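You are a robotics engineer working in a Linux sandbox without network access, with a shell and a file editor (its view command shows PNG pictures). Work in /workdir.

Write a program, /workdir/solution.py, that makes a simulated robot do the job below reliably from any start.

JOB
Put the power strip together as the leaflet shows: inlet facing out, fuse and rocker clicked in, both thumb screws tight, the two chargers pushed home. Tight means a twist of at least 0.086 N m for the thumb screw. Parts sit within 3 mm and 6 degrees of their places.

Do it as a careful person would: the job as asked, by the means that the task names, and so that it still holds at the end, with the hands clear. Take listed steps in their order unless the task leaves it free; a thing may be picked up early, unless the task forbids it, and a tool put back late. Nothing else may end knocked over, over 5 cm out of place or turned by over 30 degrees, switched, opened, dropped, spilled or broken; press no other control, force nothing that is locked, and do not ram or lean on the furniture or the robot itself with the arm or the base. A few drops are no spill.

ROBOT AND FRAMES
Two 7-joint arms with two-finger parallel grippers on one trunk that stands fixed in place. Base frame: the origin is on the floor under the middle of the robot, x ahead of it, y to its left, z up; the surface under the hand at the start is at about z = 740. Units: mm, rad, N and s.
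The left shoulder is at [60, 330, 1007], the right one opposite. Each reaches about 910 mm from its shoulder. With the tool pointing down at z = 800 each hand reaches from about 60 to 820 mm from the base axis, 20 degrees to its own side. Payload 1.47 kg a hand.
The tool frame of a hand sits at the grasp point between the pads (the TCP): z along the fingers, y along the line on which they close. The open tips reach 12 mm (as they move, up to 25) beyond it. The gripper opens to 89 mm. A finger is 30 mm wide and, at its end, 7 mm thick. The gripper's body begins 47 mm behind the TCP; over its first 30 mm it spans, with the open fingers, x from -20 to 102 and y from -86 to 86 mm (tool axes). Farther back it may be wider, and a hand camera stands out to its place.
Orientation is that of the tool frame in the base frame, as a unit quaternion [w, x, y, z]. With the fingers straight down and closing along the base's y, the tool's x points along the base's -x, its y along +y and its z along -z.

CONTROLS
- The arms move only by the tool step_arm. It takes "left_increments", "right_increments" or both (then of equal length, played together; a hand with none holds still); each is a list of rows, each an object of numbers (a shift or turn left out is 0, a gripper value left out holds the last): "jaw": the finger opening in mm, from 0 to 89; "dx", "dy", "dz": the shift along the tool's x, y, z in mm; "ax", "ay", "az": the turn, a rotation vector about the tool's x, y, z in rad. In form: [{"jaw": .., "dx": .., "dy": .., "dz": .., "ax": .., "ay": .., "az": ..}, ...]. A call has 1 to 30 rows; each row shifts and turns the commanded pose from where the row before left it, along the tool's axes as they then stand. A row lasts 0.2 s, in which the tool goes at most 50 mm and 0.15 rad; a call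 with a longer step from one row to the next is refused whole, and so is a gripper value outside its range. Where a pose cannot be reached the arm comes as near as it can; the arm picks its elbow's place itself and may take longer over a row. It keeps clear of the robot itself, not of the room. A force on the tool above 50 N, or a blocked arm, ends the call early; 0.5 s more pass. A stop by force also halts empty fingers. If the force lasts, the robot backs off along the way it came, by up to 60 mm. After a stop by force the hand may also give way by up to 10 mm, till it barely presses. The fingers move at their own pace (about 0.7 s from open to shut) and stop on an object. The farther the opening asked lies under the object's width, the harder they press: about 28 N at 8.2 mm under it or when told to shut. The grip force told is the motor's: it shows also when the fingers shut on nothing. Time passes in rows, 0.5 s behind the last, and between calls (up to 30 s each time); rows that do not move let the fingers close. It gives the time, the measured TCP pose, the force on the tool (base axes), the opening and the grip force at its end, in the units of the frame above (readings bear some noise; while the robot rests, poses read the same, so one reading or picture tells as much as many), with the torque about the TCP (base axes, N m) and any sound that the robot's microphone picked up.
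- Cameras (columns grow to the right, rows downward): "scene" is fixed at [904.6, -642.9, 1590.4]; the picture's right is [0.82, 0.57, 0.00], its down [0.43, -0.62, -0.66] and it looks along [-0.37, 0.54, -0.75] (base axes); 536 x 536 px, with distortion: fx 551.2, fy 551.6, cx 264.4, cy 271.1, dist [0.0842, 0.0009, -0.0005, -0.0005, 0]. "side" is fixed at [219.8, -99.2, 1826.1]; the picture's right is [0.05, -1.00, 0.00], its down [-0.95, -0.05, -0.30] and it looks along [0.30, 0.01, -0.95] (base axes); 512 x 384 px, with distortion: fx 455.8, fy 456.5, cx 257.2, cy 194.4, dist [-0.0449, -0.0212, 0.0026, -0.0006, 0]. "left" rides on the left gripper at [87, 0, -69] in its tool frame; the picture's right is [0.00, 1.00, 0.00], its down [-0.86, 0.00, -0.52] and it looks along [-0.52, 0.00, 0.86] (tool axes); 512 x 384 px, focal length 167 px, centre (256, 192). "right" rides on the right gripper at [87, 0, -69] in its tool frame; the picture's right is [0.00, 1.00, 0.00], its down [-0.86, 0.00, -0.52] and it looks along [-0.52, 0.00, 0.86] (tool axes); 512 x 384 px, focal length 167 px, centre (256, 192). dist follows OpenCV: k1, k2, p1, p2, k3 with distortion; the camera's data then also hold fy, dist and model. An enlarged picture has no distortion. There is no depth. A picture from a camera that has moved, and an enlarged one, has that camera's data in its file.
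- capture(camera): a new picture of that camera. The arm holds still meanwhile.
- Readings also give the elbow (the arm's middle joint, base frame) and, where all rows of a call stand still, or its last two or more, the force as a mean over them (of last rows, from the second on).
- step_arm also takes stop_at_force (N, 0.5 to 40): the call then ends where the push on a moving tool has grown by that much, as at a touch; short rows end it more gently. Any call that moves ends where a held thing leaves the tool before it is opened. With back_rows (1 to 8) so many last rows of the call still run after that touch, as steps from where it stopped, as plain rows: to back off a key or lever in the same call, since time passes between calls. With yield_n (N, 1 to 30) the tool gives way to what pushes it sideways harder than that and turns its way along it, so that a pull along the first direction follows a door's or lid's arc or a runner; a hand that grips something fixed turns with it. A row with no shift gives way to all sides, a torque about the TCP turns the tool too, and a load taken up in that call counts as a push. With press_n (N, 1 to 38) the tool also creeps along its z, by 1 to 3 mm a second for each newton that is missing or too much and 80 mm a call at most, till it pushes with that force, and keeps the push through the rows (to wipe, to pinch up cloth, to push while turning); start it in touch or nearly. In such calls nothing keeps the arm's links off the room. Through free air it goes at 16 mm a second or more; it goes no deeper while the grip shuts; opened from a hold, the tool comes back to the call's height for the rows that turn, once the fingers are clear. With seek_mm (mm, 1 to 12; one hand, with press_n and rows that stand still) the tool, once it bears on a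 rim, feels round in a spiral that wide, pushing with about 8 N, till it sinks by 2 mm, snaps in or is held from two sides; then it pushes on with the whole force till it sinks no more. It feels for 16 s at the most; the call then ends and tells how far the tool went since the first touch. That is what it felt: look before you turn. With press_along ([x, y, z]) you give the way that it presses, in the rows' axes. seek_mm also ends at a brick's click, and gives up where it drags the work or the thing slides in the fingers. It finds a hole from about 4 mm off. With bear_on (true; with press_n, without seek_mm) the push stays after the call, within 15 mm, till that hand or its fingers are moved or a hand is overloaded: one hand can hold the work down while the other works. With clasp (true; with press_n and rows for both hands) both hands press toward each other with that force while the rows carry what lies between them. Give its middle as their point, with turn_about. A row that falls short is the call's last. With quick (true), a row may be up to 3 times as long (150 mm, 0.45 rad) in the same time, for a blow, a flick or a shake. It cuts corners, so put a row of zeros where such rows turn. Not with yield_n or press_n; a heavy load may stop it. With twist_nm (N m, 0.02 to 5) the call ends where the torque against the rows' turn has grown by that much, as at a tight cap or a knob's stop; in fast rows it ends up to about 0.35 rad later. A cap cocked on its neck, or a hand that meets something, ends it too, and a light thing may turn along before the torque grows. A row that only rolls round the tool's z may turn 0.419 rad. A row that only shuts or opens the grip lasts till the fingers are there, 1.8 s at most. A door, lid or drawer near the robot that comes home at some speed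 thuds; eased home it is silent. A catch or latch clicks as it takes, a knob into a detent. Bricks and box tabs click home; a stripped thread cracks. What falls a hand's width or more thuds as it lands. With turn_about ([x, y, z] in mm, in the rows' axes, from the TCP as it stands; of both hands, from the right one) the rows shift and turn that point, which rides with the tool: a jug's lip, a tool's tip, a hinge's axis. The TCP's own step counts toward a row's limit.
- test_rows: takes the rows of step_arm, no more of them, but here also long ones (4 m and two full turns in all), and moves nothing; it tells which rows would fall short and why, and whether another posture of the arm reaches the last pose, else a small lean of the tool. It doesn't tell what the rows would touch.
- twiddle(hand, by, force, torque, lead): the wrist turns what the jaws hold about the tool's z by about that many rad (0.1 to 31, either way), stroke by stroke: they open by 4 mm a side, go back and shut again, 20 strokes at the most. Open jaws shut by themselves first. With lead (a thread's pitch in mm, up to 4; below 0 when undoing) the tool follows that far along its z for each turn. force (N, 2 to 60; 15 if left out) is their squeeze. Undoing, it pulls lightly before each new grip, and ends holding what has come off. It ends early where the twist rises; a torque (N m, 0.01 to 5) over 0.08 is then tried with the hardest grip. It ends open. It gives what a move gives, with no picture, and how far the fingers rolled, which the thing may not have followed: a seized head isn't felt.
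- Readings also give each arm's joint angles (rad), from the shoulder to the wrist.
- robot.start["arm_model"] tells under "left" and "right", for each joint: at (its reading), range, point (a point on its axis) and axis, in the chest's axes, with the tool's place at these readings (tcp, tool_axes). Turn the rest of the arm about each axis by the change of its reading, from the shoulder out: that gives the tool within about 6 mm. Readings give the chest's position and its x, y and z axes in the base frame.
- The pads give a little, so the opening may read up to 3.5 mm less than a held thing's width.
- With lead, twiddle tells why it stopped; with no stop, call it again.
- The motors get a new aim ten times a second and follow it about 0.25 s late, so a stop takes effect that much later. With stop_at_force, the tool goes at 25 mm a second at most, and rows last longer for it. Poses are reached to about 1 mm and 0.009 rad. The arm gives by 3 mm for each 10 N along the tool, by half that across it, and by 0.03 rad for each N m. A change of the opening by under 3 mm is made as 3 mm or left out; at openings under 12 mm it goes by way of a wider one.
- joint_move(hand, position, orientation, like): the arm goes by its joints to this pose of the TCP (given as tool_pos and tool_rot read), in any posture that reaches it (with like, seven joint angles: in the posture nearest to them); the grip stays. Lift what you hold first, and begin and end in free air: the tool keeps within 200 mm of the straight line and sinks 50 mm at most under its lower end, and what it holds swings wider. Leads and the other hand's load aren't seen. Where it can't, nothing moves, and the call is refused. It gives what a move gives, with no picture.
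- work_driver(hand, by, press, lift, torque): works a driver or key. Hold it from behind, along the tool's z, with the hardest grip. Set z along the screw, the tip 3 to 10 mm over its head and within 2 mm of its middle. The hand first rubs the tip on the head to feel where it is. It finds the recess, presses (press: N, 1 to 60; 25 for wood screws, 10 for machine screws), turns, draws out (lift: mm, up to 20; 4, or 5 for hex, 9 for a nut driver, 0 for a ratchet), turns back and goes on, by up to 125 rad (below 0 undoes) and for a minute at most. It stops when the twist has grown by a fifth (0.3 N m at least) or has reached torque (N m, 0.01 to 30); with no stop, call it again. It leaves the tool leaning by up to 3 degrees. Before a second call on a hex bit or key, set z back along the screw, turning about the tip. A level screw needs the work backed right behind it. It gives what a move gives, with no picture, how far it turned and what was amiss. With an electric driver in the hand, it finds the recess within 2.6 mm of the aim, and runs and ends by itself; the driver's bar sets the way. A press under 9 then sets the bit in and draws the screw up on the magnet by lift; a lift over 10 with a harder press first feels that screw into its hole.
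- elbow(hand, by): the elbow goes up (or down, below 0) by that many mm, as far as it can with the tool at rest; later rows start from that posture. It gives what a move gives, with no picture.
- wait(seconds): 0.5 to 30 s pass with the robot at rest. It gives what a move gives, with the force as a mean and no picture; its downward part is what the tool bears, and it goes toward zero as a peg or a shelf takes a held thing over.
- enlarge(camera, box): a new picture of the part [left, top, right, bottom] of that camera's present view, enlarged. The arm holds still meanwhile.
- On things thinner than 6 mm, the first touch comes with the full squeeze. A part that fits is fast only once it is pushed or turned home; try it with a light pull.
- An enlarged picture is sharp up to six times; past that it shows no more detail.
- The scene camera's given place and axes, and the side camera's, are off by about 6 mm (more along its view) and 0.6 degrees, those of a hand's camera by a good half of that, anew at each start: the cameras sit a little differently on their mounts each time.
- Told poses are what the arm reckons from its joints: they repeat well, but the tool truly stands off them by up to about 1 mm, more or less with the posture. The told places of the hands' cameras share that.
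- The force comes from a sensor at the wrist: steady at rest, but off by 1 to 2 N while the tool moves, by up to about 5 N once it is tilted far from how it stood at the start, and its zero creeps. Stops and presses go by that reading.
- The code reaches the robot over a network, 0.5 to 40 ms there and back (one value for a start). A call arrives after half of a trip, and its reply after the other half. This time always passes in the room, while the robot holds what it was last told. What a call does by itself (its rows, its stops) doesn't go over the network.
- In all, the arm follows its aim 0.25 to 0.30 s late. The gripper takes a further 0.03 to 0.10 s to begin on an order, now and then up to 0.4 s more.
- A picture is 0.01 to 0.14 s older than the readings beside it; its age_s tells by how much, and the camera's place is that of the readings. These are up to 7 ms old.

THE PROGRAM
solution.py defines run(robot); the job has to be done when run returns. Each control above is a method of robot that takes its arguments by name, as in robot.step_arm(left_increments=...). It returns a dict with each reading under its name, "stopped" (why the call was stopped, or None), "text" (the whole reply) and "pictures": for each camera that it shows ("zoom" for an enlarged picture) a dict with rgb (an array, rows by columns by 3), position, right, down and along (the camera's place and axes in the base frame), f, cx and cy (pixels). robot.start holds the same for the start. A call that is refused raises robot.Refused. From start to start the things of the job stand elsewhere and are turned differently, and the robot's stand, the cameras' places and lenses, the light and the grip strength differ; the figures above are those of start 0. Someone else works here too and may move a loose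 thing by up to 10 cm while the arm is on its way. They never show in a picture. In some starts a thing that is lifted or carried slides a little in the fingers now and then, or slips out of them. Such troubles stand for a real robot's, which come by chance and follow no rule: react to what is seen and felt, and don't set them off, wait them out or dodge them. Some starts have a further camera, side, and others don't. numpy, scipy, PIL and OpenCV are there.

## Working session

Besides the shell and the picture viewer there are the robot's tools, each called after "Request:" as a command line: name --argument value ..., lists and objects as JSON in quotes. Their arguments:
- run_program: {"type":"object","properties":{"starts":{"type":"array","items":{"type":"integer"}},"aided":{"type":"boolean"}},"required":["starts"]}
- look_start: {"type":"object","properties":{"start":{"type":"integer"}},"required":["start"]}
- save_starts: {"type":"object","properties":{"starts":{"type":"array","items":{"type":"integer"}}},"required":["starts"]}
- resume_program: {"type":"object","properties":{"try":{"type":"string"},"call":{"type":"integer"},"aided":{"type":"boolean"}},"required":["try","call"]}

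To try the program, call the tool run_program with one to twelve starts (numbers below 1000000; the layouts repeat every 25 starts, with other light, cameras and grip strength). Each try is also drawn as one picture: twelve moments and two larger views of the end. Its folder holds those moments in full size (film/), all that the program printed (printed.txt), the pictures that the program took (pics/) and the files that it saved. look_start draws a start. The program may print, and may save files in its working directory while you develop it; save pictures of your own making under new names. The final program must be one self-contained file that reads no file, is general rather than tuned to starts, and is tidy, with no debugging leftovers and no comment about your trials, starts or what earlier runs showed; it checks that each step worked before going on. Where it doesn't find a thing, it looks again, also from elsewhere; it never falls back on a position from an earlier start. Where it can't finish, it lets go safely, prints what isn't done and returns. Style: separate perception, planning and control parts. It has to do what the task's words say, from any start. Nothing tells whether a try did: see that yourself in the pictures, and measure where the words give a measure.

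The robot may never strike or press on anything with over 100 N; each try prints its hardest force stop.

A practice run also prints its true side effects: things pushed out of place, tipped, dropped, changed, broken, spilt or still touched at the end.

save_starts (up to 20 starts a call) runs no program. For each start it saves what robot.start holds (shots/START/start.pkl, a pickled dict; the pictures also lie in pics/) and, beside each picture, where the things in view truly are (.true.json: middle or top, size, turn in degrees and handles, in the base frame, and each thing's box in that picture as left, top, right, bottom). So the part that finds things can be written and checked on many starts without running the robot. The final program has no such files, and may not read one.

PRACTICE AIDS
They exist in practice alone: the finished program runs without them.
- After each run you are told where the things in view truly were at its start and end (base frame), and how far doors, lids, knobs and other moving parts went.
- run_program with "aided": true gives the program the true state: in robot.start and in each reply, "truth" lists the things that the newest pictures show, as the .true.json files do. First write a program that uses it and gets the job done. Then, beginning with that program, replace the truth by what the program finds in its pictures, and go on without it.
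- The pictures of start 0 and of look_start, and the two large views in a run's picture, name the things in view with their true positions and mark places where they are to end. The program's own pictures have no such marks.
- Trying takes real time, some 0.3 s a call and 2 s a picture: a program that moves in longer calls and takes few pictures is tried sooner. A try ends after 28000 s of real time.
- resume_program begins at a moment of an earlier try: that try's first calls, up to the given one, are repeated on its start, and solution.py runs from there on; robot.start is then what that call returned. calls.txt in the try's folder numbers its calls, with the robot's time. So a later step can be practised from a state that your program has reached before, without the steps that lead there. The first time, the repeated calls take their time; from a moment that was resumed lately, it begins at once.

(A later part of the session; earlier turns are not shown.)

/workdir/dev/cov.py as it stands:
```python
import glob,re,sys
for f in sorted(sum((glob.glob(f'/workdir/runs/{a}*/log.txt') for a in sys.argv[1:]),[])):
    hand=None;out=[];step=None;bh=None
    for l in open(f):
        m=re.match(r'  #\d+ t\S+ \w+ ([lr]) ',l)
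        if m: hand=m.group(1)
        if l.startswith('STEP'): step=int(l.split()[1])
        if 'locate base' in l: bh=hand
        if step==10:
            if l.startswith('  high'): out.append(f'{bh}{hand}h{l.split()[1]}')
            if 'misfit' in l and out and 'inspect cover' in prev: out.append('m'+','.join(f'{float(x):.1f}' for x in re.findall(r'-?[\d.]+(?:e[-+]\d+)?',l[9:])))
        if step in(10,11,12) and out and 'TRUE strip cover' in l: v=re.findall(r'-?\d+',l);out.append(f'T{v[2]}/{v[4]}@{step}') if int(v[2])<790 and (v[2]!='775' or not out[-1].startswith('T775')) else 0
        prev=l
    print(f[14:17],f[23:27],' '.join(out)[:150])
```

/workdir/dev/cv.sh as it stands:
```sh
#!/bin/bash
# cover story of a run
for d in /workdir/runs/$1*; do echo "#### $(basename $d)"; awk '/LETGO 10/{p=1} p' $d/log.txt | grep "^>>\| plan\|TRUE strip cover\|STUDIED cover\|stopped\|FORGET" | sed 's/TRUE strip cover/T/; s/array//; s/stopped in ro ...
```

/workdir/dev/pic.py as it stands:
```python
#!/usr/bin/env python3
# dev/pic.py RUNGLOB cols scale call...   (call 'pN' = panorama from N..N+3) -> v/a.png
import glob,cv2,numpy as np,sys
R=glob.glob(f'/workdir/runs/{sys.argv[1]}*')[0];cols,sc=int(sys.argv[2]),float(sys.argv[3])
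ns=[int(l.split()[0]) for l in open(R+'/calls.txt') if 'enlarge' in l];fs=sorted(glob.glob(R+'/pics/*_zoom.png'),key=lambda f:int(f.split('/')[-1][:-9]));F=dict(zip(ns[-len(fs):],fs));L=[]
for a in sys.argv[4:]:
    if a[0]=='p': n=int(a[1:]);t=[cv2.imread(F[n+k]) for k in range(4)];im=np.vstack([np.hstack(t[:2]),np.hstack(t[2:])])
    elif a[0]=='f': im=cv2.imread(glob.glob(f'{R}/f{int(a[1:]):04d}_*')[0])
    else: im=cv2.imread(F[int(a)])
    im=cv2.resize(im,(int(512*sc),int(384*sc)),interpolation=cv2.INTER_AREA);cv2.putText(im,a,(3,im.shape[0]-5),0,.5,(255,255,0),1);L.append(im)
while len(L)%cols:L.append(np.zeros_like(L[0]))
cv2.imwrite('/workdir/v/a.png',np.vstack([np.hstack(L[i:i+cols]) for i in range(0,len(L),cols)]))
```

Request:
run_program --starts '[1550,1557,1558,1572]' --aided true

```text
start 1550: the program ran to its end; ended at 1877 s after 1757 calls; force stops 0; side effects: none; picture: runs/034_start1550/film.png
truly, at the start (base frame, mm): copper earth bar middle [568.0, 260.0, 757.0], turned -77.0 degrees; brass contact rail middle [642.0, 316.0, 758.0], turned 81.0 degrees; brass contact rail middle [711.0, 143.0, 750.0], turned 90.0 degrees; mains inlet middle [462.0, -21.0, 752.0], turned -15.0 degrees; switch block middle [437.0, 102.0, 759.0], turned -133.0 degrees; socket cup middle [448.0, -328.0, 758.0], turned -173.0 degrees; socket cup middle [453.0, -236.0, 758.0], turned -161.0 degrees; socket cup middle [459.0, -522.0, 758.0], turned -75.0 degrees; socket cup middle [604.0, -400.0, 758.0], turned -47.0 degrees; strip cover middle [697.0, -137.0, 756.0], turned -86.0 degrees; cartridge fuse middle [426.0, -68.0, 743.0], turned -92.0 degrees; red rocker middle [482.0, -145.0, 748.0], turned -1.0 degrees; thumb screw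 middle [748.0, 146.0, 749.0], turned -166.0 degrees; thumb screw middle [431.0, -156.0, 749.0], turned 62.0 degrees; green charger middle [821.0, 206.0, 758.0], turned -108.0 degrees; yellow charger middle [467.0, 40.0, 758.0], turned -10.0 degrees
truly, at the end (base frame, mm): copper earth bar middle [568.0, 260.0, 757.0], turned -77.0 degrees; brass contact rail middle [642.0, 316.0, 758.0], turned 81.0 degrees; brass contact rail middle [724.0, 144.0, 750.0], turned 99.0 degrees; mains inlet middle [457.0, -21.0, 752.0], turned -14.0 degrees; switch block middle [583.0, -3.0, 768.0], turned 90.0 degrees; socket cup middle [582.0, -139.0, 767.0], turned -90.0 degrees; socket cup middle [585.0, -185.0, 767.0], turned 90.0 degrees; socket cup middle [582.0, -94.0, 767.0], turned -90.0 degrees; socket cup middle [582.0, -48.0, 767.0], turned 89.0 degrees; strip cover middle [607.0, -418.0, 770.0], turned -26.0 degrees; cartridge fuse middle [426.0, -68.0, 743.0], turned -92.0 degrees; red rocker middle [462.0, -140.0, 748.0], turned -8.0 degrees; thumb screw middle [748.0, 146.0, 749.0], turned -166.0 degrees; thumb screw middle [431.0, -156.0, 749.0], turned 62.0 degrees; green charger middle [821.0, 206.0, 758.0], turned -108.0 degrees; yellow charger middle [441.0, 35.0, 758.0], turned 14.0 degrees

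start 1557: the program ran to its end; ended at 1042 s after 857 calls; force stops 0; side effects: none; picture: runs/034_start1557/film.png
truly, at the start (base frame, mm): copper earth bar middle [722.0, 455.0, 757.0], turned 117.0 degrees; brass contact rail middle [861.0, 234.0, 750.0], turned 94.0 degrees; brass contact rail middle [763.0, 255.0, 758.0], turned -89.0 degrees; mains inlet middle [619.0, 119.0, 752.0], turned 63.0 degrees; switch block middle [527.0, 144.0, 759.0], turned -53.0 degrees; socket cup middle [766.0, -198.0, 758.0], turned -92.0 degrees; socket cup middle [601.0, -91.0, 758.0], turned -177.0 degrees; socket cup middle [608.0, -161.0, 758.0], turned 88.0 degrees; socket cup middle [800.0, -346.0, 758.0], turned 2.0 degrees; strip cover middle [838.0, -48.0, 756.0], turned -88.0 degrees; cartridge fuse middle [548.0, 88.0, 743.0], turned -68.0 degrees; red rocker middle [548.0, -251.0, 748.0], turned 179.0 degrees; thumb screw middle [699.0, 329.0, 757.0], turned -104.0 degrees; thumb screw middle [549.0, 463.0, 749.0], turned -108.0 degrees; green charger middle [533.0, 350.0, 758.0], turned -112.0 degrees; yellow charger middle [573.0, 218.0, 758.0], turned -34.0 degrees
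truly, at the end (base frame, mm): copper earth bar middle [722.0, 455.0, 757.0], turned 117.0 degrees; brass contact rail middle [862.0, 233.0, 750.0], turned 95.0 degrees; brass contact rail middle [771.0, 264.0, 751.0], turned -79.0 degrees; mains inlet middle [490.0, 137.0, 752.0], turned 73.0 degrees; switch block middle [685.0, 96.0, 772.0], turned 91.0 degrees; socket cup middle [686.0, -88.0, 771.0], turned -90.0 degrees; socket cup middle [685.0, 50.0, 771.0], turned 90.0 degrees; socket cup middle [685.0, 4.0, 771.0], turned -90.0 degrees; socket cup middle [686.0, -42.0, 771.0], turned 90.0 degrees; strip cover middle [685.0, 20.0, 775.0], turned -90.0 degrees; cartridge fuse middle [548.0, 88.0, 743.0], turned -68.0 degrees; red rocker middle [548.0, -251.0, 748.0], turned 179.0 degrees; thumb screw middle [699.0, 329.0, 757.0], turned -104.0 degrees; thumb screw middle [549.0, 463.0, 749.0], turned -108.0 degrees; green charger middle [533.0, 350.0, 758.0], turned -112.0 degrees; yellow charger middle [574.0, 218.0, 758.0], turned -32.0 degrees

start 1558: the program ran to its end; ended at 685 s after 607 calls; force stops 0; side effects: none; picture: runs/034_start1558/film.png
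truly, at the start (base frame, mm): copper earth bar middle [711.0, 158.0, 754.0], turned 152.0 degrees; brass contact rail middle [505.0, 23.0, 750.0], turned -2.0 degrees; brass contact rail middle [462.0, 321.0, 750.0], turned -152.0 degrees; mains inlet middle [388.0, 67.0, 752.0], turned 96.0 degrees; switch block middle [393.0, -266.0, 759.0], turned -149.0 degrees; socket cup middle [712.0, -528.0, 758.0], turned -45.0 degrees; socket cup middle [432.0, -578.0, 758.0], turned -135.0 degrees; socket cup middle [511.0, -465.0, 758.0], turned -125.0 degrees; socket cup middle [595.0, -418.0, 758.0], turned 101.0 degrees; strip cover middle [635.0, -177.0, 756.0], turned -97.0 degrees; cartridge fuse middle [374.0, -171.0, 743.0], turned -105.0 degrees; red rocker middle [471.0, -193.0, 748.0], turned 90.0 degrees; thumb screw middle [717.0, -132.0, 749.0], turned 148.0 degrees; thumb screw middle [506.0, 189.0, 757.0], turned 135.0 degrees; green charger middle [426.0, -56.0, 758.0], turned -31.0 degrees; yellow charger middle [679.0, 38.0, 758.0], turned -61.0 degrees
truly, at the end (base frame, mm): copper earth bar middle [711.0, 158.0, 754.0], turned 152.0 degrees; brass contact rail middle [505.0, 23.0, 750.0], turned -2.0 degrees; brass contact rail middle [462.0, 321.0, 750.0], turned -152.0 degrees; mains inlet middle [388.0, 67.0, 752.0], turned 96.0 degrees; switch block middle [536.0, -105.0, 772.0], turned 90.0 degrees; socket cup middle [535.0, -288.0, 771.0], turned 90.0 degrees; socket cup middle [536.0, -196.0, 771.0], turned 90.0 degrees; socket cup middle [536.0, -243.0, 771.0], turned 90.0 degrees; socket cup middle [536.0, -150.0, 771.0], turned -90.0 degrees; strip cover middle [535.0, -181.0, 775.0], turned -90.0 degrees; cartridge fuse middle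 [374.0, -171.0, 743.0], turned -105.0 degrees; red rocker middle [446.0, -197.0, 748.0], turned 76.0 degrees; thumb screw middle [717.0, -132.0, 749.0], turned 148.0 degrees; thumb screw middle [506.0, 189.0, 757.0], turned 135.0 degrees; green charger middle [404.0, -57.0, 758.0], turned -19.0 degrees; yellow charger middle [679.0, 38.0, 758.0], turned -61.0 degrees

start 1572: the program ran to its end; ended at 967 s after 702 calls; force stops 0; side effects: none; picture: runs/034_start1572/film.png
truly, at the start (base frame, mm): copper earth bar middle [508.0, 330.0, 755.0], turned 94.0 degrees; brass contact rail middle [596.0, 188.0, 758.0], turned -92.0 degrees; brass contact rail middle [785.0, 223.0, 750.0], turned -146.0 degrees; mains inlet middle [387.0, 15.0, 752.0], turned 51.0 degrees; switch block middle [387.0, -283.0, 759.0], turned -151.0 degrees; socket cup middle [447.0, -505.0, 758.0], turned -148.0 degrees; socket cup middle [548.0, -405.0, 758.0], turned 4.0 degrees; socket cup middle [532.0, -549.0, 758.0], turned -162.0 degrees; socket cup middle [406.0, -353.0, 758.0], turned 48.0 degrees; strip cover middle [669.0, -130.0, 756.0], turned -91.0 degrees; cartridge fuse middle [437.0, -242.0, 743.0], turned -82.0 degrees; red rocker middle [436.0, 58.0, 748.0], turned 109.0 degrees; thumb screw middle [342.0, 41.0, 749.0], turned 106.0 degrees; thumb screw middle [605.0, -163.0, 749.0], turned 18.0 degrees; green charger middle [398.0, 190.0, 758.0], turned 78.0 degrees; yellow charger middle [401.0, -67.0, 758.0], turned -5.0 degrees
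truly, at the end (base frame, mm): copper earth bar middle [508.0, 330.0, 755.0], turned 94.0 degrees; brass contact rail middle [596.0, 188.0, 758.0], turned -92.0 degrees; brass contact rail middle [785.0, 223.0, 750.0], turned -146.0 degrees; mains inlet middle [372.0, 15.0, 752.0], turned 52.0 degrees; switch block middle [534.0, -54.0, 772.0], turned -90.0 degrees; socket cup middle [535.0, -146.0, 771.0], turned 90.0 degrees; socket cup middle [535.0, -100.0, 771.0], turned 90.0 degrees; socket cup middle [535.0, -238.0, 771.0], turned -90.0 degrees; socket cup middle [535.0, -192.0, 771.0], turned -90.0 degrees; strip cover middle [534.0, -131.0, 775.0], turned -90.0 degrees; cartridge fuse middle [402.0, -244.0, 743.0], turned -80.0 degrees; red rocker middle [436.0, 58.0, 748.0], turned 109.0 degrees; thumb screw middle [342.0, 41.0, 749.0], turned 106.0 degrees; thumb screw middle [605.0, -163.0, 749.0], turned 18.0 degrees; green charger middle [398.0, 190.0, 758.0], turned 78.0 degrees; yellow charger middle [357.0, -69.0, 758.0], turned 7.0 degrees
```

```bash
cd /workdir && dev/cv.sh '034*1550' 75 | grep -v FORGET | cut -c1-110; for s in 1557 1558 1572; do dev/cv.sh "034*$s" 60 | grep -v "FORGET\|sir" | cut -c1-90; done
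```

```text
#### 034_start1550
>> cover: let go on purpose
 STUDIED cover s0.72 kept True [695.36 -87.26 756.5 ] -90 180 14s
 plan cover [695.36 -87.26 756.5 ] 0.8s (right, w, 3.0, lean, 0, 80, cost, 27.93, False, ([ 0. , -27.5 , 14.44
 #310 t330.0 step r n9 j [ 594.5 -351.9 801.6] F [0.3 0. 0.1] w 2.6 24.9 sir 9 : force
 plan cover [ 594.29 -342.81 769. ] 1.1s (right, w, 33.0, lean, 0, 50, cost, 14.84, False, ([ 0. , 0. , 34.95]
 #335 t366.0 step r n10 j [ 610. -373.7 793. ] F [-0.6 -0.1 -0.5] w 32.7 27.9 sir 9 : force
 plan cover [ 590.26 -391.45 756.5 ] 0.0s (right, w, 58.0, lean, 0, 0, cost, 1.04, True, ([-0. , 0. , 11.21]))
>> cover: let go on purpose
 STUDIED cover s0.53 kept True [586.29 -77.12 748.89] -90 4 15s
 plan cover [586.29 -77.12 748.89] 3.4s (right, w, 58.0, lean, 27, 30, cost, 5.22, False, ([11. , 0. , 35.81])
>> cover: the cover isnt made out between the fingers
 #523 t673.9 step r n30 j [ 612. -433.6 799.1] F [-0.1 -0.1 -1.6] w 54.5 27.1 sir 14 : force
 STUDIED cover s0.68 kept True [491.4 -79.67 770.23] -99 150 15s
>> cover: the switch block doesnt sit as it should
 plan switch block [ 537.21 -474.56 764.31] 0.0s (right, w, 30.0, lean, 0, 0, cost, 1.33, True, ([-0. , 0. , 1
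>> cover: the socket cup doesnt sit as it should
 plan socket cup [ 697.14 -384.31 763.59] 0.1s (right, w, 44.0, lean, 15, 15, cost, 1.61, True, ([-0. , 0. , 2
 #957 t1004.2 join r n0 j [ 641.9 -133.8 859. ] F [-0.7 3.6 1.1] w 0.0 22.4 dq 1.10 stopped : the held thing l
>> socket cup: the part slipped from the fingers
>> socket cup: the socket cup doesnt sit as it should
>> socket cup: the socket cup doesnt sit as it should
>> socket cup: the socket cup doesnt sit as it should
 plan socket cup [ 689.64 -129.35 760.49] 0.1s (right, w, 44.0, lean, 60, 30, cost, 2.53, True, ([ 0. , 0. , 2
 plan socket cup [ 660.54 -396.21 762.65] 0.4s (right, w, 44.0, lean, 15, 15, cost, 1.67, True, ([ 0. , 0. , 2
 plan socket cup [ 621.38 -420.53 763.59] 0.4s (right, w, 44.0, lean, 15, 15, cost, 1.86, True, ([ 0. , 0. , 2
 plan socket cup [ 582.17 -444.02 763.25] 0.4s (right, w, 44.0, lean, 15, 15, cost, 1.56, True, ([ 0. , 0. , 2
 plan socket cup [ 689.64 -129.35 760.49] 0.0s (right, w, 44.0, lean, 60, 30, cost, 2.49, True, ([ 0. , 0. , 2
 plan socket cup [ 659.4 -398.67 762.24] 0.4s (right, w, 44.0, lean, 30, 30, cost, 2.53, True, ([ 6. , 0. , 26
 plan socket cup [ 620.62 -422.13 762.65] 0.1s (right, w, 44.0, lean, 30, 30, cost, 1.87, True, ([ 0. , 0. , 2
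 plan socket cup [ 689.64 -129.35 760.49] 0.0s (right, w, 44.0, lean, 60, 30, cost, 2.4, True, ([ 0. , 0. , 26
 plan socket cup [ 660.28 -397.45 762.43] 0.0s (right, w, 44.0, lean, 0, 0, cost, 1.46, True, ([ 0. , 0. , 18.
 plan socket cup [ 689.64 -129.35 760.49] 0.2s (right, w, 44.0, lean, 45, 45, cost, 2.49, True, ([-0. , 0. , 3
>> socket cup: the socket cup isnt made out between the fingers
 #1276 t1311.8 step r n30 j [ 720.3 -206.5 782.3] F [ 0.6 -0.6 1.6] w 43.9 28.1 sir 23 : force
 plan socket cup [ 719.89 -182.05 758. ] 0.0s (right, w, 44.0, lean, 0, 0, cost, 1.33, True, ([ 0. , 0. , 18.9
 #1321 t1362.0 join r n0 j [ 668.4 -186.8 829.6] F [-0.6 -1.1 -0.6] w 0.0 22.7 dq 1.67 stopped : the held thin
>> socket cup: the part slipped from the fingers
 plan socket cup [ 669.05 -139.58 760.82] 0.7s (right, w, 44.0, lean, 30, 60, cost, 3.35, True, ([ 0. , 0. , 3
 #1373 t1419.0 join r n0 j [ 585.6 -218.2 938.8] F [ 0.2 -0.3 0.2] w 0.0 22.8 dq 0.17 heard: thud stopped : th
>> socket cup: the part slipped from the fingers
 plan socket cup [ 527.28 -236.69 767.24] 2.4s (right, w, 44.0, lean, 20, 75, cost, 6.62, True, ([-6. , 0. , 4
 #1439 t1510.5 step r n9 j [ 527.8 -338.6 801.6] F [-0.1 -0.6 0.4] w 43.9 27.7 sir 8 : force
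 plan socket cup [ 543.05 -338.64 760.82] 0.4s (right, w, 44.0, lean, 60, 30, cost, 3.48, True, ([ 6. , 0. , 2
>> cover: the socket cup doesnt sit as it should
 plan socket cup [ 587.1 -139.16 767.6 ] 0.1s (right, w, 44.0, lean, 0, 0, cost, 1.37, True, ([ 0. , 0. , 22.9
 #1526 t1619.1 step r n8 j [ 581.9 -139.6 790.6] F [ 0.1 -0.4 0.5] w 43.9 27.8 sir 8 : force
>> cover: the switch block doesnt sit as it should
 plan switch block [586.01 -3.1 769.89] 0.1s (left, w, 30.0, lean, 1, 0, cost, 1.14, True, ([-0. , 0. , 22.35]
>> cover: the socket cup doesnt sit as it should
 plan socket cup [587.49 -46.27 767.52] 0.2s (left, w, 44.0, lean, 30, 30, cost, 1.8, True, ([-0. , 0. , 30.82
>> cover: the socket cup doesnt sit as it should
 plan socket cup [588.48 -95. 768.13] 0.3s (right, w, 44.0, lean, 30, 30, cost, 2.51, True, ([-6. , 0. , 26.82
 plan cover [487.78 -78.73 768.94] 1.2s (right, w, 33.0, lean, 61, 52, cost, 19.59, False, ([ 7.12, 0. , 43.99
 #1739 t1861.2 step r n5 j [ 603.4 -400.6 815. ] F [-1.2 -0.2 -0.2] w 32.7 27.7 sir 5 : force
>> cover: the hand met something on its way down
#### 034_start1557
>> cover: let go on purpose
 STUDIED cover s0.86 kept True [810.37 36.71 761.85] -78 178 12s
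 plan cover [810.37 36.71 761.85] 1.1s (left, w, 3.0, lean, 43, 83, cost, 29.96, False, ([
>> cover: the fingers shut to 9.5 mm, not on the cover
 STUDIED cover s0.86 kept True [807.24 36.18 761.4 ] -77 178 12s
 plan cover [807.24 36.18 761.4 ] 1.4s (left, w, 3.0, lean, 28, 81, cost, 30.64, False, ([
 plan cover [ 668.51 -285.16 769. ] 1.0s (right, w, 33.0, lean, 0, 50, cost, 15.55, False,
 plan cover [ 686.97 -359.11 756.5 ] 0.0s (right, w, 58.0, lean, 15, 15, cost, 1.43, True,
>> cover: let go on purpose
 STUDIED cover s0.82 kept True [800.72 1.04 756.5 ] -91 180 13s
 plan cover [800.72 1.04 756.5 ] 2.0s (right, w, 3.0, lean, 60, 85, cost, 33.48, False, ([
>> cover: no free way was found for the arm
 STUDIED cover s0.84 kept True [800.16 -61.09 756.5 ] -91 180 13s
 plan cover [800.16 -61.09 756.5 ] 1.3s (right, w, 3.0, lean, 45, 83, cost, 30.08, False, 
 plan cover [ 693.59 -342.98 769. ] 1.3s (right, w, 33.0, lean, 15, 52, cost, 15.57, False
 STUDIED cover s0.77 kept True [ 682.52 -320.8 756.5 ] -173 180 8s
>> cover: a part isnt where it was
 plan cover [ 682.43 -321.19 756.7 ] 1.0s (right, w, 3.0, lean, 0, 80, cost, 28.4, False, 
 plan cover [ 670.74 -311.01 769. ] 1.0s (right, w, 33.0, lean, 0, 50, cost, 15.06, False,
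 plan cover [ 671.13 -311.58 756.5 ] 0.0s (right, w, 58.0, lean, 15, 15, cost, 1.41, True,
>> cover: let go on purpose
 STUDIED cover s0.70 kept True [601.42 24.32 763.94] -92 165 14s
 plan cover [601.42 24.32 763.94] 1.6s (right, w, 3.0, lean, 21, 80, cost, 30.98, False, (
 plan cover [ 611.11 -369.87 769. ] 1.2s (right, w, 33.0, lean, 30, 56, cost, 16.79, False
 plan cover [ 693.17 -341.22 756.5 ] 0.0s (right, w, 58.0, lean, 45, 45, cost, 2.95, True,
 STUDIED cover s0.81 kept True [ 684.26 -362.5 756.5 ] 178 0 8s
>> cover: a part isnt where it was
 plan cover [ 684.07 -362.97 756.56] 0.0s (right, w, 58.0, lean, 45, 45, cost, 2.96, True,
>> The power strip is assembled.
#### 034_start1558
>> cover: let go on purpose
 STUDIED cover s0.87 kept True [ 676.89 -166.44 756.5 ] -78 180 12s
 plan cover [ 676.89 -166.44 756.5 ] 1.0s (right, w, 3.0, lean, 0, 80, cost, 27.59, False,
 plan cover [ 475.93 -467.13 769. ] 0.9s (right, w, 33.0, lean, 0, 50, cost, 14.61, False,
 plan cover [ 549.2 -492.47 756.5 ] 0.0s (right, w, 58.0, lean, 0, 0, cost, 1.03, True, ([
>> cover: let go on purpose
 STUDIED cover s0.57 kept True [ 499.71 -172.03 781.52] 90 46 15s
 plan cover [ 499.71 -172.03 781.52] 1.5s (right, w, 58.0, lean, 48, 15, cost, 4.11, False
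 STUDIED cover s0.81 kept True [ 499.61 -185.26 781.58] -90 46 15s
>> cover: a part isnt where it was
 plan cover [ 499.56 -185.37 781.36] 0.2s (right, w, 58.0, lean, 53, 30, cost, 4.83, True,
>> cover: let go on purpose
 STUDIED cover s0.84 kept True [ 429.59 -183.56 774.55] -95 174 15s
 plan cover [ 429.44 -183.4 774.44] 1.1s (right, w, 3.0, lean, 6, 80, cost, 28.31, False, 
 plan cover [ 475.79 -486.96 769. ] 1.0s (right, w, 33.0, lean, 0, 50, cost, 15.23, False,
 plan cover [ 549.31 -491.89 756.5 ] 0.0s (right, w, 58.0, lean, 30, 30, cost, 1.97, True,
 plan cover [ 558.95 -478.61 756.14] 0.0s (right, w, 58.0, lean, 30, 30, cost, 1.95, True,
>> The power strip is assembled.
#### 034_start1572
>> cover: let go on purpose
 STUDIED cover s0.73 kept True [ 454.59 -139.54 763.07] -91 166 16s
 plan cover [ 454.59 -139.54 763.07] 1.0s (right, w, 3.0, lean, 14, 80, cost, 28.59, False
 plan cover [ 529.74 -431.27 769. ] 0.9s (right, w, 33.0, lean, 0, 50, cost, 14.78, False,
 plan cover [ 549.56 -451.44 756.5 ] 0.0s (right, w, 58.0, lean, 0, 0, cost, 1.24, True, (
>> cover: let go on purpose
 STUDIED cover s0.70 kept True [ 448.65 -124.71 764.17] -94 164 15s
 plan cover [ 448.65 -124.71 764.17] 2.1s (right, w, 3.0, lean, 16, 80, cost, 29.45, False
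 plan cover [ 530.38 -431.1 769. ] 1.0s (right, w, 33.0, lean, 0, 50, cost, 15.53, False, 
 plan cover [ 548.67 -452.52 756.5 ] 0.0s (right, w, 58.0, lean, 30, 30, cost, 2.14, True,
>> cover: let go on purpose
 STUDIED cover s0.71 kept True [ 451.61 -141.2 763.37] -93 165 16s
 plan cover [ 451.61 -141.2 763.37] 1.0s (right, w, 3.0, lean, 15, 80, cost, 29.37, False,
 plan cover [ 529.98 -430.52 769. ] 1.0s (right, w, 33.0, lean, 0, 50, cost, 15.53, False,
 plan cover [ 549.89 -451.71 756.5 ] 0.0s (right, w, 58.0, lean, 30, 30, cost, 1.96, True,
>> cover: the cover doesnt sit as it should
 STUDIED cover s0.90 kept True [ 534.3 -129.48 775.69] -90 0 15s
 plan cover [ 534.3 -129.48 775.69] 0.0s (right, w, 58.0, lean, 30, 30, cost, 1.97, True, 
>> The power strip is assembled.
```

```bash
cd /workdir && grep -B22 "STUDIED cover s0.53" runs/034_start1550/log.txt | grep ident | cut -c1-120; grep -A75 "STUDIED cover s0.53" runs/034_start1550/log.txt | grep -A16 " plan cover" | cut -c1-150; grep -B26 "cover doesn't sit" runs/034_start1572/log.txt | cut -c1-170; python3 dev/cov.py 034
```

```text
  ident#367 inlet e0.59 c0.32 seen1.00 s0.29 [492.   1. 756.] [ 0.97 -0.18 -0.15]
  ident#368 inlet e0.39 c0.36 seen0.87 s0.20 [528. -54. 752.] [ 1. -0. -0.]
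  ident#369 inlet e0.53 c0.54 seen1.00 s0.35 [456. -20. 752.] [0. 0. 1.]
  ident#370 inlet e0.13 c0.65 seen1.00 s0.09 [503.  82. 754.] [0.02 0.02 1.  ]
  ident#372 rocker e0.68 c0.80 seen1.00 s0.58 [ 461. -139.  748.] [-0.  0.  1.]
  ident#374 thumb screw e0.72 c0.84 seen1.00 s0.64 [ 430. -156.  749.] [ 1. -0. -0.]
  ident#375 thumb screw e0.29 c0.95 seen1.00 s0.28 [451.  -3. 749.] [ 1. -0. -0.]
  ident#376 thumb screw e0.47 c0.94 seen1.00 s0.45 [448. -19. 749.] [ 1. -0. -0.]
  ident#377 thumb screw e0.41 c0.50 seen0.53 s0.26 [460. -75. 746.] [ 0.99 -0.01  0.12]
  ident#378 thumb screw e0.30 c0.89 seen1.00 s0.28 [526. -44. 749.] [ 1.  0. -0.]
  ident#380 fuse e0.68 c0.80 seen1.00 s0.58 [425. -67. 743.] [ 1. -0. -0.]
  #624 t828.8 join r n0 j  [ 449.  -137.2  845.3] F [-0.2  0.9 -1.3] w 58.1 28.4 dq 0.09
  fit#625 locate base e0.65 c0.60 seen0.32 d [ 0.9  -1.11  0.21] [-0.01 -0.04  0.21] at [ 535.56 -129.31  747.21] 0.65/0.66
  #626 t830.1 join r n0 j  [ 535.  -136.9  845. ] F [-0.5  0.9 -1.1] w 58.1 28.3 dq 0.01
  #627 t831.7 step r n5 j {'stop_at_force': 5} [ 536.1 -137.7  824.5] F [ 0.   0.9 -1.1] w 58.1 27.8 
  fit#628 held cover e0.87 c0.96 seen0.52 d [-0.04  0.14 -0.  ] [-0.02  0.04 -0.07] at [ 536.18 -129.33  810.14] 0.87/0.87/0.87
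  #629 t834.8 step r n10 j {'stop_at_force': 3.5} [ 535.9 -136.   814.9] F [-0.4  0.8 -1.2] w 58.1 27.9 
  #630 t838.0 step r n13 j {'stop_at_force': 3.5} [ 536.  -135.3  799.5] F [-0.3  0.8 -1.3] w 58.1 28.1 
  #631 t839.1 step r n3 j {'stop_at_force': 3.5} [ 536.3 -138.6  797.8] F [-0.1  0.8 -1.3] w 58.1 27.5 
  #632 t840.8 step r n9 j {'stop_at_force': 3.5} [ 536.4 -138.4  793.7] F [-0.2  0.8  0.8] w 58.1 28.1  stopped in row 6 (right hand): force
  high 3.76
  #633 t854.1 step r n2 j {'press_n': 8, 'seek_mm': 3, 'press_along': [-0.49, 0.0, 0.87]} [ 534.2 -137.6  788.6] F [0.6 0.3 0.8] w 58.5 28.1  the right tool went since th
  high -1.12
  #634 t855.7 step r n2 j63.5  [ 534.1 -137.5  788.6] F [-0.3  0.8  0. ] w 63.5 0.0 
  #635 t857.5 step r n6 j  [ 534.7 -137.3  840.5] F [-0.4  0.9  0. ] w 63.5 0.0 
  #636 t858.8 step r n3 j89.0  [ 534.6 -137.3  840.4] F [-0.2  0.9 -0.1] w 88.5 0.0 
  fit#637 locate base e0.67 c0.71 seen0.10 d [-0.53 -5.35  1.04] [0.09 0.01 0.08] at [ 535.03 -134.67  748.04] 0.60/0.67
  fit#638 inspect cover e0.92 c1.00 seen0.73 d [-0.59  5.32 -0.07] [-0.1 -0.  -0.7] at [ 534.45 -129.39  776.47] 0.92/0.60/0.94
  misfit [-5.33 -0.54  0.22  0.7 ]
  #639 t861.7 join r n0 j  [ 530.1 -135.1  872.4] F [-0.2  0.7 -0.4] w 88.5 0.1 dq 0.02
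  fit#640 locate base e0.90 c1.00 seen0.18 d [0.29 1.52 0.1 ] [-0.01 -0.01 -0.44] at [ 535.32 -133.15  747.1 ] 0.90/0.93
  fit#641 inspect cover e0.92 c0.99 seen0.77 d [-0.86  3.53 -0.01] [-0.02 -0.04 -0.3 ] at [ 534.46 -129.62  775.59] 0.92/0.87/0.95
  misfit [-3.53 -0.85  0.04  0.31]
  #642 t865.1 join r n0 j  [ 530.9 -123.6  871.8] F [-0.4  0.7 -0.5] w 88.5 0.1 dq 0.01
  fit#643 locate base e0.87 c0.95 seen0.17 d [ 0.18 -0.01  0.16] [-0.01 -0.02 -0.05] at [ 535.5  -133.16  747.16] 0.87/0.87
  fit#644 inspect cover e0.90 c0.99 seen0.81 d [-0.88  3.62 -0.04] [ 0.02 -0.03 -0.29] at [ 534.61 -129.53  775.62] 0.90/0.79/0.92
  misfit [-3.62 -0.89  0.03  0.29]
>> cover: the cover doesn't sit as it should
034 1550 
034 1557 rrh-0.22 m1.7,-0.4,0.2,0.2
034 1558 rrh-0.32 m1.9,-0.3,0.0,0.3
034 1572 rrh3.76 rrh-1.12 m-5.3,-0.5,0.2,0.7 m-3.5,-0.8,0.0,0.3 m-3.6,-0.9,0.0,0.3 rrh3.91 rrh-1.67 m-2.1,-4.8,0.1,0.1 m-0.6,-1.3,0.1,0.1
```

```bash
cd /workdir && python3 dev/pic.py '034*1572' 3 0.9 f625 f637 f640; grep -n "ident#36[0-6]" runs/034_start1550/log.txt; grep -A14 " plan cover \[586.29" runs/034_start1550/log.txt | cut -c1-150; grep -h -B1 -A8 "locate base" runs/032*/log.txt runs/034*/log.txt | grep -B4 "held cover" | grep "locate base" | cut -c1-130
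```

```text
371:  ident#362 cover e0.56 c0.83 seen0.97 s0.49 [488. -79. 755.] [0.01 0.18 0.98]
372:  ident#363 cover e0.77 c0.50 seen0.54 s0.48 [584. -82. 754.] [ 0.05  0.08 -1.  ]
375:  ident#365 yellow charger e0.74 c0.93 seen1.00 s0.70 [441.  36. 758.] [ 0.98  0.   -0.17]
 plan cover [586.29 -77.12 748.89] 3.4s ('right', 'w', 58.0, 'lean', 27, 30, 'cost', 5.22, False, array([11.  ,  0.  , 35.81]))
  #480 t618.5 join r n0 j  [585.7 -83.2 836. ] F [ 0.4 -0.9  0.4] w 88.8 0.1 dq 0.01
  #482 t620.3 join r n0 j  [512.3 -78.2 897.2] F [ 0.3 -0.6 -0.2] w 88.8 0.0 dq 0.02
  fit#488 tight yellow charger e0.63 c0.86 seen0.59 d [-1.32 -0.46 -0.06] [ 0.01 -0.01 -0.25] at [441.6   35.5  758.31] 
  fit#489 tight inlet e0.56 c0.82 seen1.00 d [-0.78 -0.86  0.06] [-0.03 -0.    0.08] at [456.31 -20.25 752.52] 
  ident#490 inlet e0.26 c0.36 seen0.81 s0.13 [532. -32. 750.] [-0.05  0.01 -1.  ]
  ident#491 inlet e0.56 c0.76 seen1.00 s0.45 [456. -20. 753.] [ 0. -0.  1.]
  ident#492 inlet e0.44 c0.35 seen1.00 s0.22 [ 467. -106.  755.] [-0.12 -0.99 -0.05]
  ident#493 inlet e0.31 c0.35 seen1.00 s0.16 [ 481. -141.  759.] [ 0.02  1.   -0.06]
  ident#494 rocker e0.63 c0.96 seen1.00 s0.61 [ 461. -140.  748.] [0. 0. 1.]
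  fit#495 rescan thumb screw e0.57 c0.73 seen1.00 d [-0.65 -1.06 -0.12] [-0.02  0.01 -1.07] at [ 430.27 -156.49  748.87] 
  ident#496 thumb screw e0.57 c0.75 seen1.00 s0.46 [ 430. -157.  749.] [ 1.  0. -0.]
  ident#497 thumb screw e0.33 c0.91 seen0.52 s0.30 [ 375. -257.  749.] [1. 0. 0.]
  ident#498 thumb screw e0.26 c0.87 seen0.95 s0.23 [ 432. -169.  749.] [ 1. -0. -0.]
  ident#499 thumb screw e0.19 c0.70 seen1.00 s0.15 [ 490. -143.  751.] [ 1.   -0.    0.01]
  fit#483 locate base e0.62 c0.59 seen0.32 d [0.79 0.03 0.3 ] [ 0.01 -0.04  0.1 ] at [434.82 -80.49 747.3 ] 0.62/0.60
  fit#515 locate base e0.47 c0.45 seen0.04 d [0.44 0.93 0.16] [ 0.   -0.01  0.03] at [685.96 -28.26 747.16] 0.47/0.00
  fit#465 locate base e0.29 c0.00 seen0.03 d [1.59 1.35 0.16] [ 0.03 -0.01 -0.17] at [636.25 -28.53 747.16] 0.29/0.00
  fit#795 locate base e0.32 c0.00 seen0.04 d [1.35 0.96 0.08] [ 0.02 -0.01 -0.3 ] at [ 684.99 -127.53  747.08] 0.32/0.00
  fit#840 locate base e0.62 c0.76 seen0.30 d [0.67 0.67 0.3 ] [ 0.01 -0.04  0.16] at [685.85  19.16 747.3 ] 0.62/0.62
  fit#593 locate base e0.65 c0.70 seen0.28 d [ 0.69 -0.6   0.11] [ 0.01 -0.03 -0.04] at [ 535.22 -180.11  747.11] 0.65/0.59
  fit#625 locate base e0.65 c0.60 seen0.32 d [ 0.9  -1.11  0.21] [-0.01 -0.04  0.21] at [ 535.56 -129.31  747.21] 0.65/0.66
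  fit#682 locate base e0.00 c0.00 seen0.00 d [0. 0. 0.] [0. 0. 0.] at [ 535.5  -133.16  747.  ] 0.00/0.00
```

View /workdir/v/a.png

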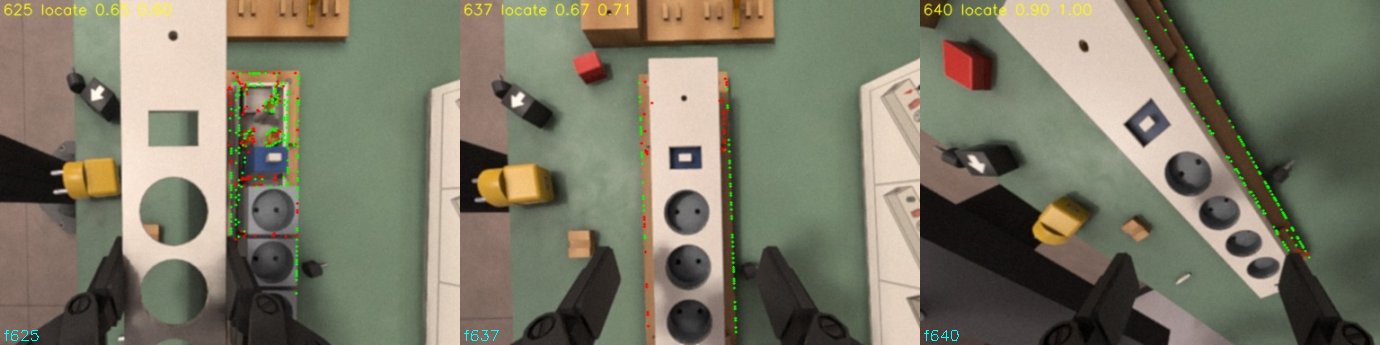

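```bash
cd /workdir && python3 dev/cov.py 024 025 029 030 031 | cut -c1-210; grep -A60 " plan cover \[586.29" runs/034_start1550/log.txt | grep -B2 -A6 "j0.0" | cut -c1-150
```

```text
024 1432 rlh2.92 rlh-1.18 T777/4@10 m-1.9,-5.5,1.9,3.0 m-3.0,-5.3,1.9,4.5 m-3.6,-5.2,1.3,4.6 rlh12.63 rlh14.85 rlh13.94 T785/3@10 rrh3.4 rrh0.8 T777/1@10 m-0.0
024 1433 rrh0.56 T775/0@10 m0.4,0.6,0.1,0.1 T775/0@11
024 1435 rrh0.1 T775/0@10 m-0.1,0.1,0.1,0.2 T775/0@12
024 1436 
024 1438 rrh-0.09 T775/0@10 m-0.1,-0.0,0.0,0.1 T775/0@12
024 1439 rrh-0.06 T775/0@10 m-0.2,0.9,-0.0,0.1 T775/0@12
024 1440 rlh0.24 T775/0@10 m-0.1,0.7,0.1,0.1 T775/0@12
024 1443 
024 1444 rrh-0.46 T775/0@10 m-0.2,-0.2,0.1,0.1 T775/0@11
024 1445 rrh-0.22 T775/0@10 m-0.4,-0.1,0.1,0.1 T775/0@12
024 1447 rrh-0.04 T775/0@10 m-0.7,0.0,0.1,0.1 T775/0@12
024 1448 rrh-0.25 T775/0@10 m0.4,0.1,0.1,0.1 T775/0@12
025 1450 rrh1.81 rrh-0.58 T775/0@10 m3.0,0.1,0.1,0.1 m2.8,-0.0,0.1,0.1 m2.6,0.1,0.0,0.2 T775/0@12
025 1451 rrh0.15 T775/0@10 m-0.4,0.3,0.0,0.0 T775/0@12
025 1452 rrh0.15 T775/0@10 m0.4,0.6,0.0,0.0 T775/0@12
025 1453 rrh1.92 rrh-0.67 T775/0@10 m1.7,0.6,0.1,0.3 T775/0@12
025 1454 rrh-0.02 T775/0@10 m0.4,0.2,0.0,0.1 T775/0@12
025 1455 rrh2.95 rrh0.25 T775/0@10 m2.1,0.3,0.4,0.4 T775/0@12
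025 1456 rrh1.08 T775/0@10 m1.4,-0.0,-0.0,0.1 T775/0@12
025 1459 rrh2.32 rrh-0.28 T775/0@10 m3.1,-1.5,0.0,0.2 m2.9,-1.5,0.1,0.2 m2.6,-1.4,0.1,0.2 rrh3.59 rrh-0.82 T775/0@10 m0.6,0.4,-0.0,0.2 T775/0@12
025 1462 rrh-0.15 T775/0@10 m0.1,0.3,0.0,0.0 T775/0@12
025 1465 rrh-0.18 T775/0@10 m0.5,0.2,0.0,0.1 T775/0@11
025 1466 rrh0.84 T775/0@10 m0.4,0.4,0.2,0.2 T775/0@12
025 1471 rrh0.18 T775/0@10 m-0.4,0.2,0.0,0.0 T775/0@12
029 1511 rrh0.48 T775/0@10 m-0.2,-0.1,0.1,0.0 T775/0@12
029 1512 rrh-0.73 T775/0@10 m0.4,0.6,-0.0,0.1 T775/0@12
029 1513 lrh3.69 lrh1.39 T777/1@10 m0.1,-0.3,2.5,0.4 m0.7,-1.0,0.1,0.6 T775/0@11
029 1514 rrh-0.08 T775/0@10 m-0.3,-0.4,0.1,0.1 T775/0@12
029 1515 rrh0.24 T775/0@10 m0.2,0.5,0.2,0.1 T775/0@11
029 1516 rrh-2.36 T775/0@10 m-0.5,0.9,-1.9,0.1 T775/0@11
029 1517 rrh0.11 T775/0@10 m-0.2,0.1,0.1,0.1 T775/0@12
029 1518 rrh-0.71 T775/0@10 m0.2,0.5,0.1,0.0 T775/0@12
029 1519 rrh-0.01 T775/0@10 m-0.2,0.3,0.0,0.0 T775/0@12
029 1520 rrh0.23 T775/0@10 m-0.4,-0.1,0.1,0.1 T775/0@12
029 1521 rrh0.07 T775/0@10 m-0.7,0.2,0.0,0.1 T775/0@11
029 1522 rrh-0.51 T775/0@10 m-0.7,0.0,0.0,0.1 T775/0@12
031 1532 rlh2.72 rlh0.03 T777/1@10 m1.6,-2.3,0.3,0.3 m1.0,-2.9,0.2,0.4 m0.4,-2.5,0.3,0.5 T778/1@12 T775/0@12
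031 1536 rrh-0.0 T775/0@10 m0.5,-0.0,0.1,0.1 T775/0@11
  #511 t655.4 step r n1 j  [584.2 -83.  835.2] F [ 0.3 -0.4  0.3] w 62.7 0.1 
  #512 t658.1 step r n11 j {'stop_at_force': 5} [585.3 -82.5 785.1] F [ 0.2 -0.4  0.5] w 62.7 0.0 
  #513 t659.7 step r n4 j0.0  [584.  -82.8 785.6] F [-2.2 -0.2  1.2] w 54.5 27.5 
  #514 t661.9 step r n8 j  [585.8 -82.9 870.6] F [ 0.6 -0.5 -2.2] w 54.5 27.6 
  fit#515 held cover e0.49 c0.22 seen0.81 d [ -6.2   -0.11 -11.09] [-0.01 11.14 -0.32] at [586.39 -75.7  846.55] 0.17/0.49/0.25
  #516 t663.3 join r n0 j  [585.5 -83.  960.9] F [ 0.3 -0.2 -2. ] w 54.5 27.7 dq 0.01
  REFUSED joint_move it found no way there; nothing moved
  #517 t665.2 join r n0 j  [ 613.6 -210.6  907.8] F [ 0.  -0.4 -1.9] w 54.5 27.7 dq 0.02
  #518 t667.1 join r n0 j  [ 600.1 -381.3  898. ] F [ 0.  -0.3 -2.2] w 54.5 27.8 dq 0.02
```

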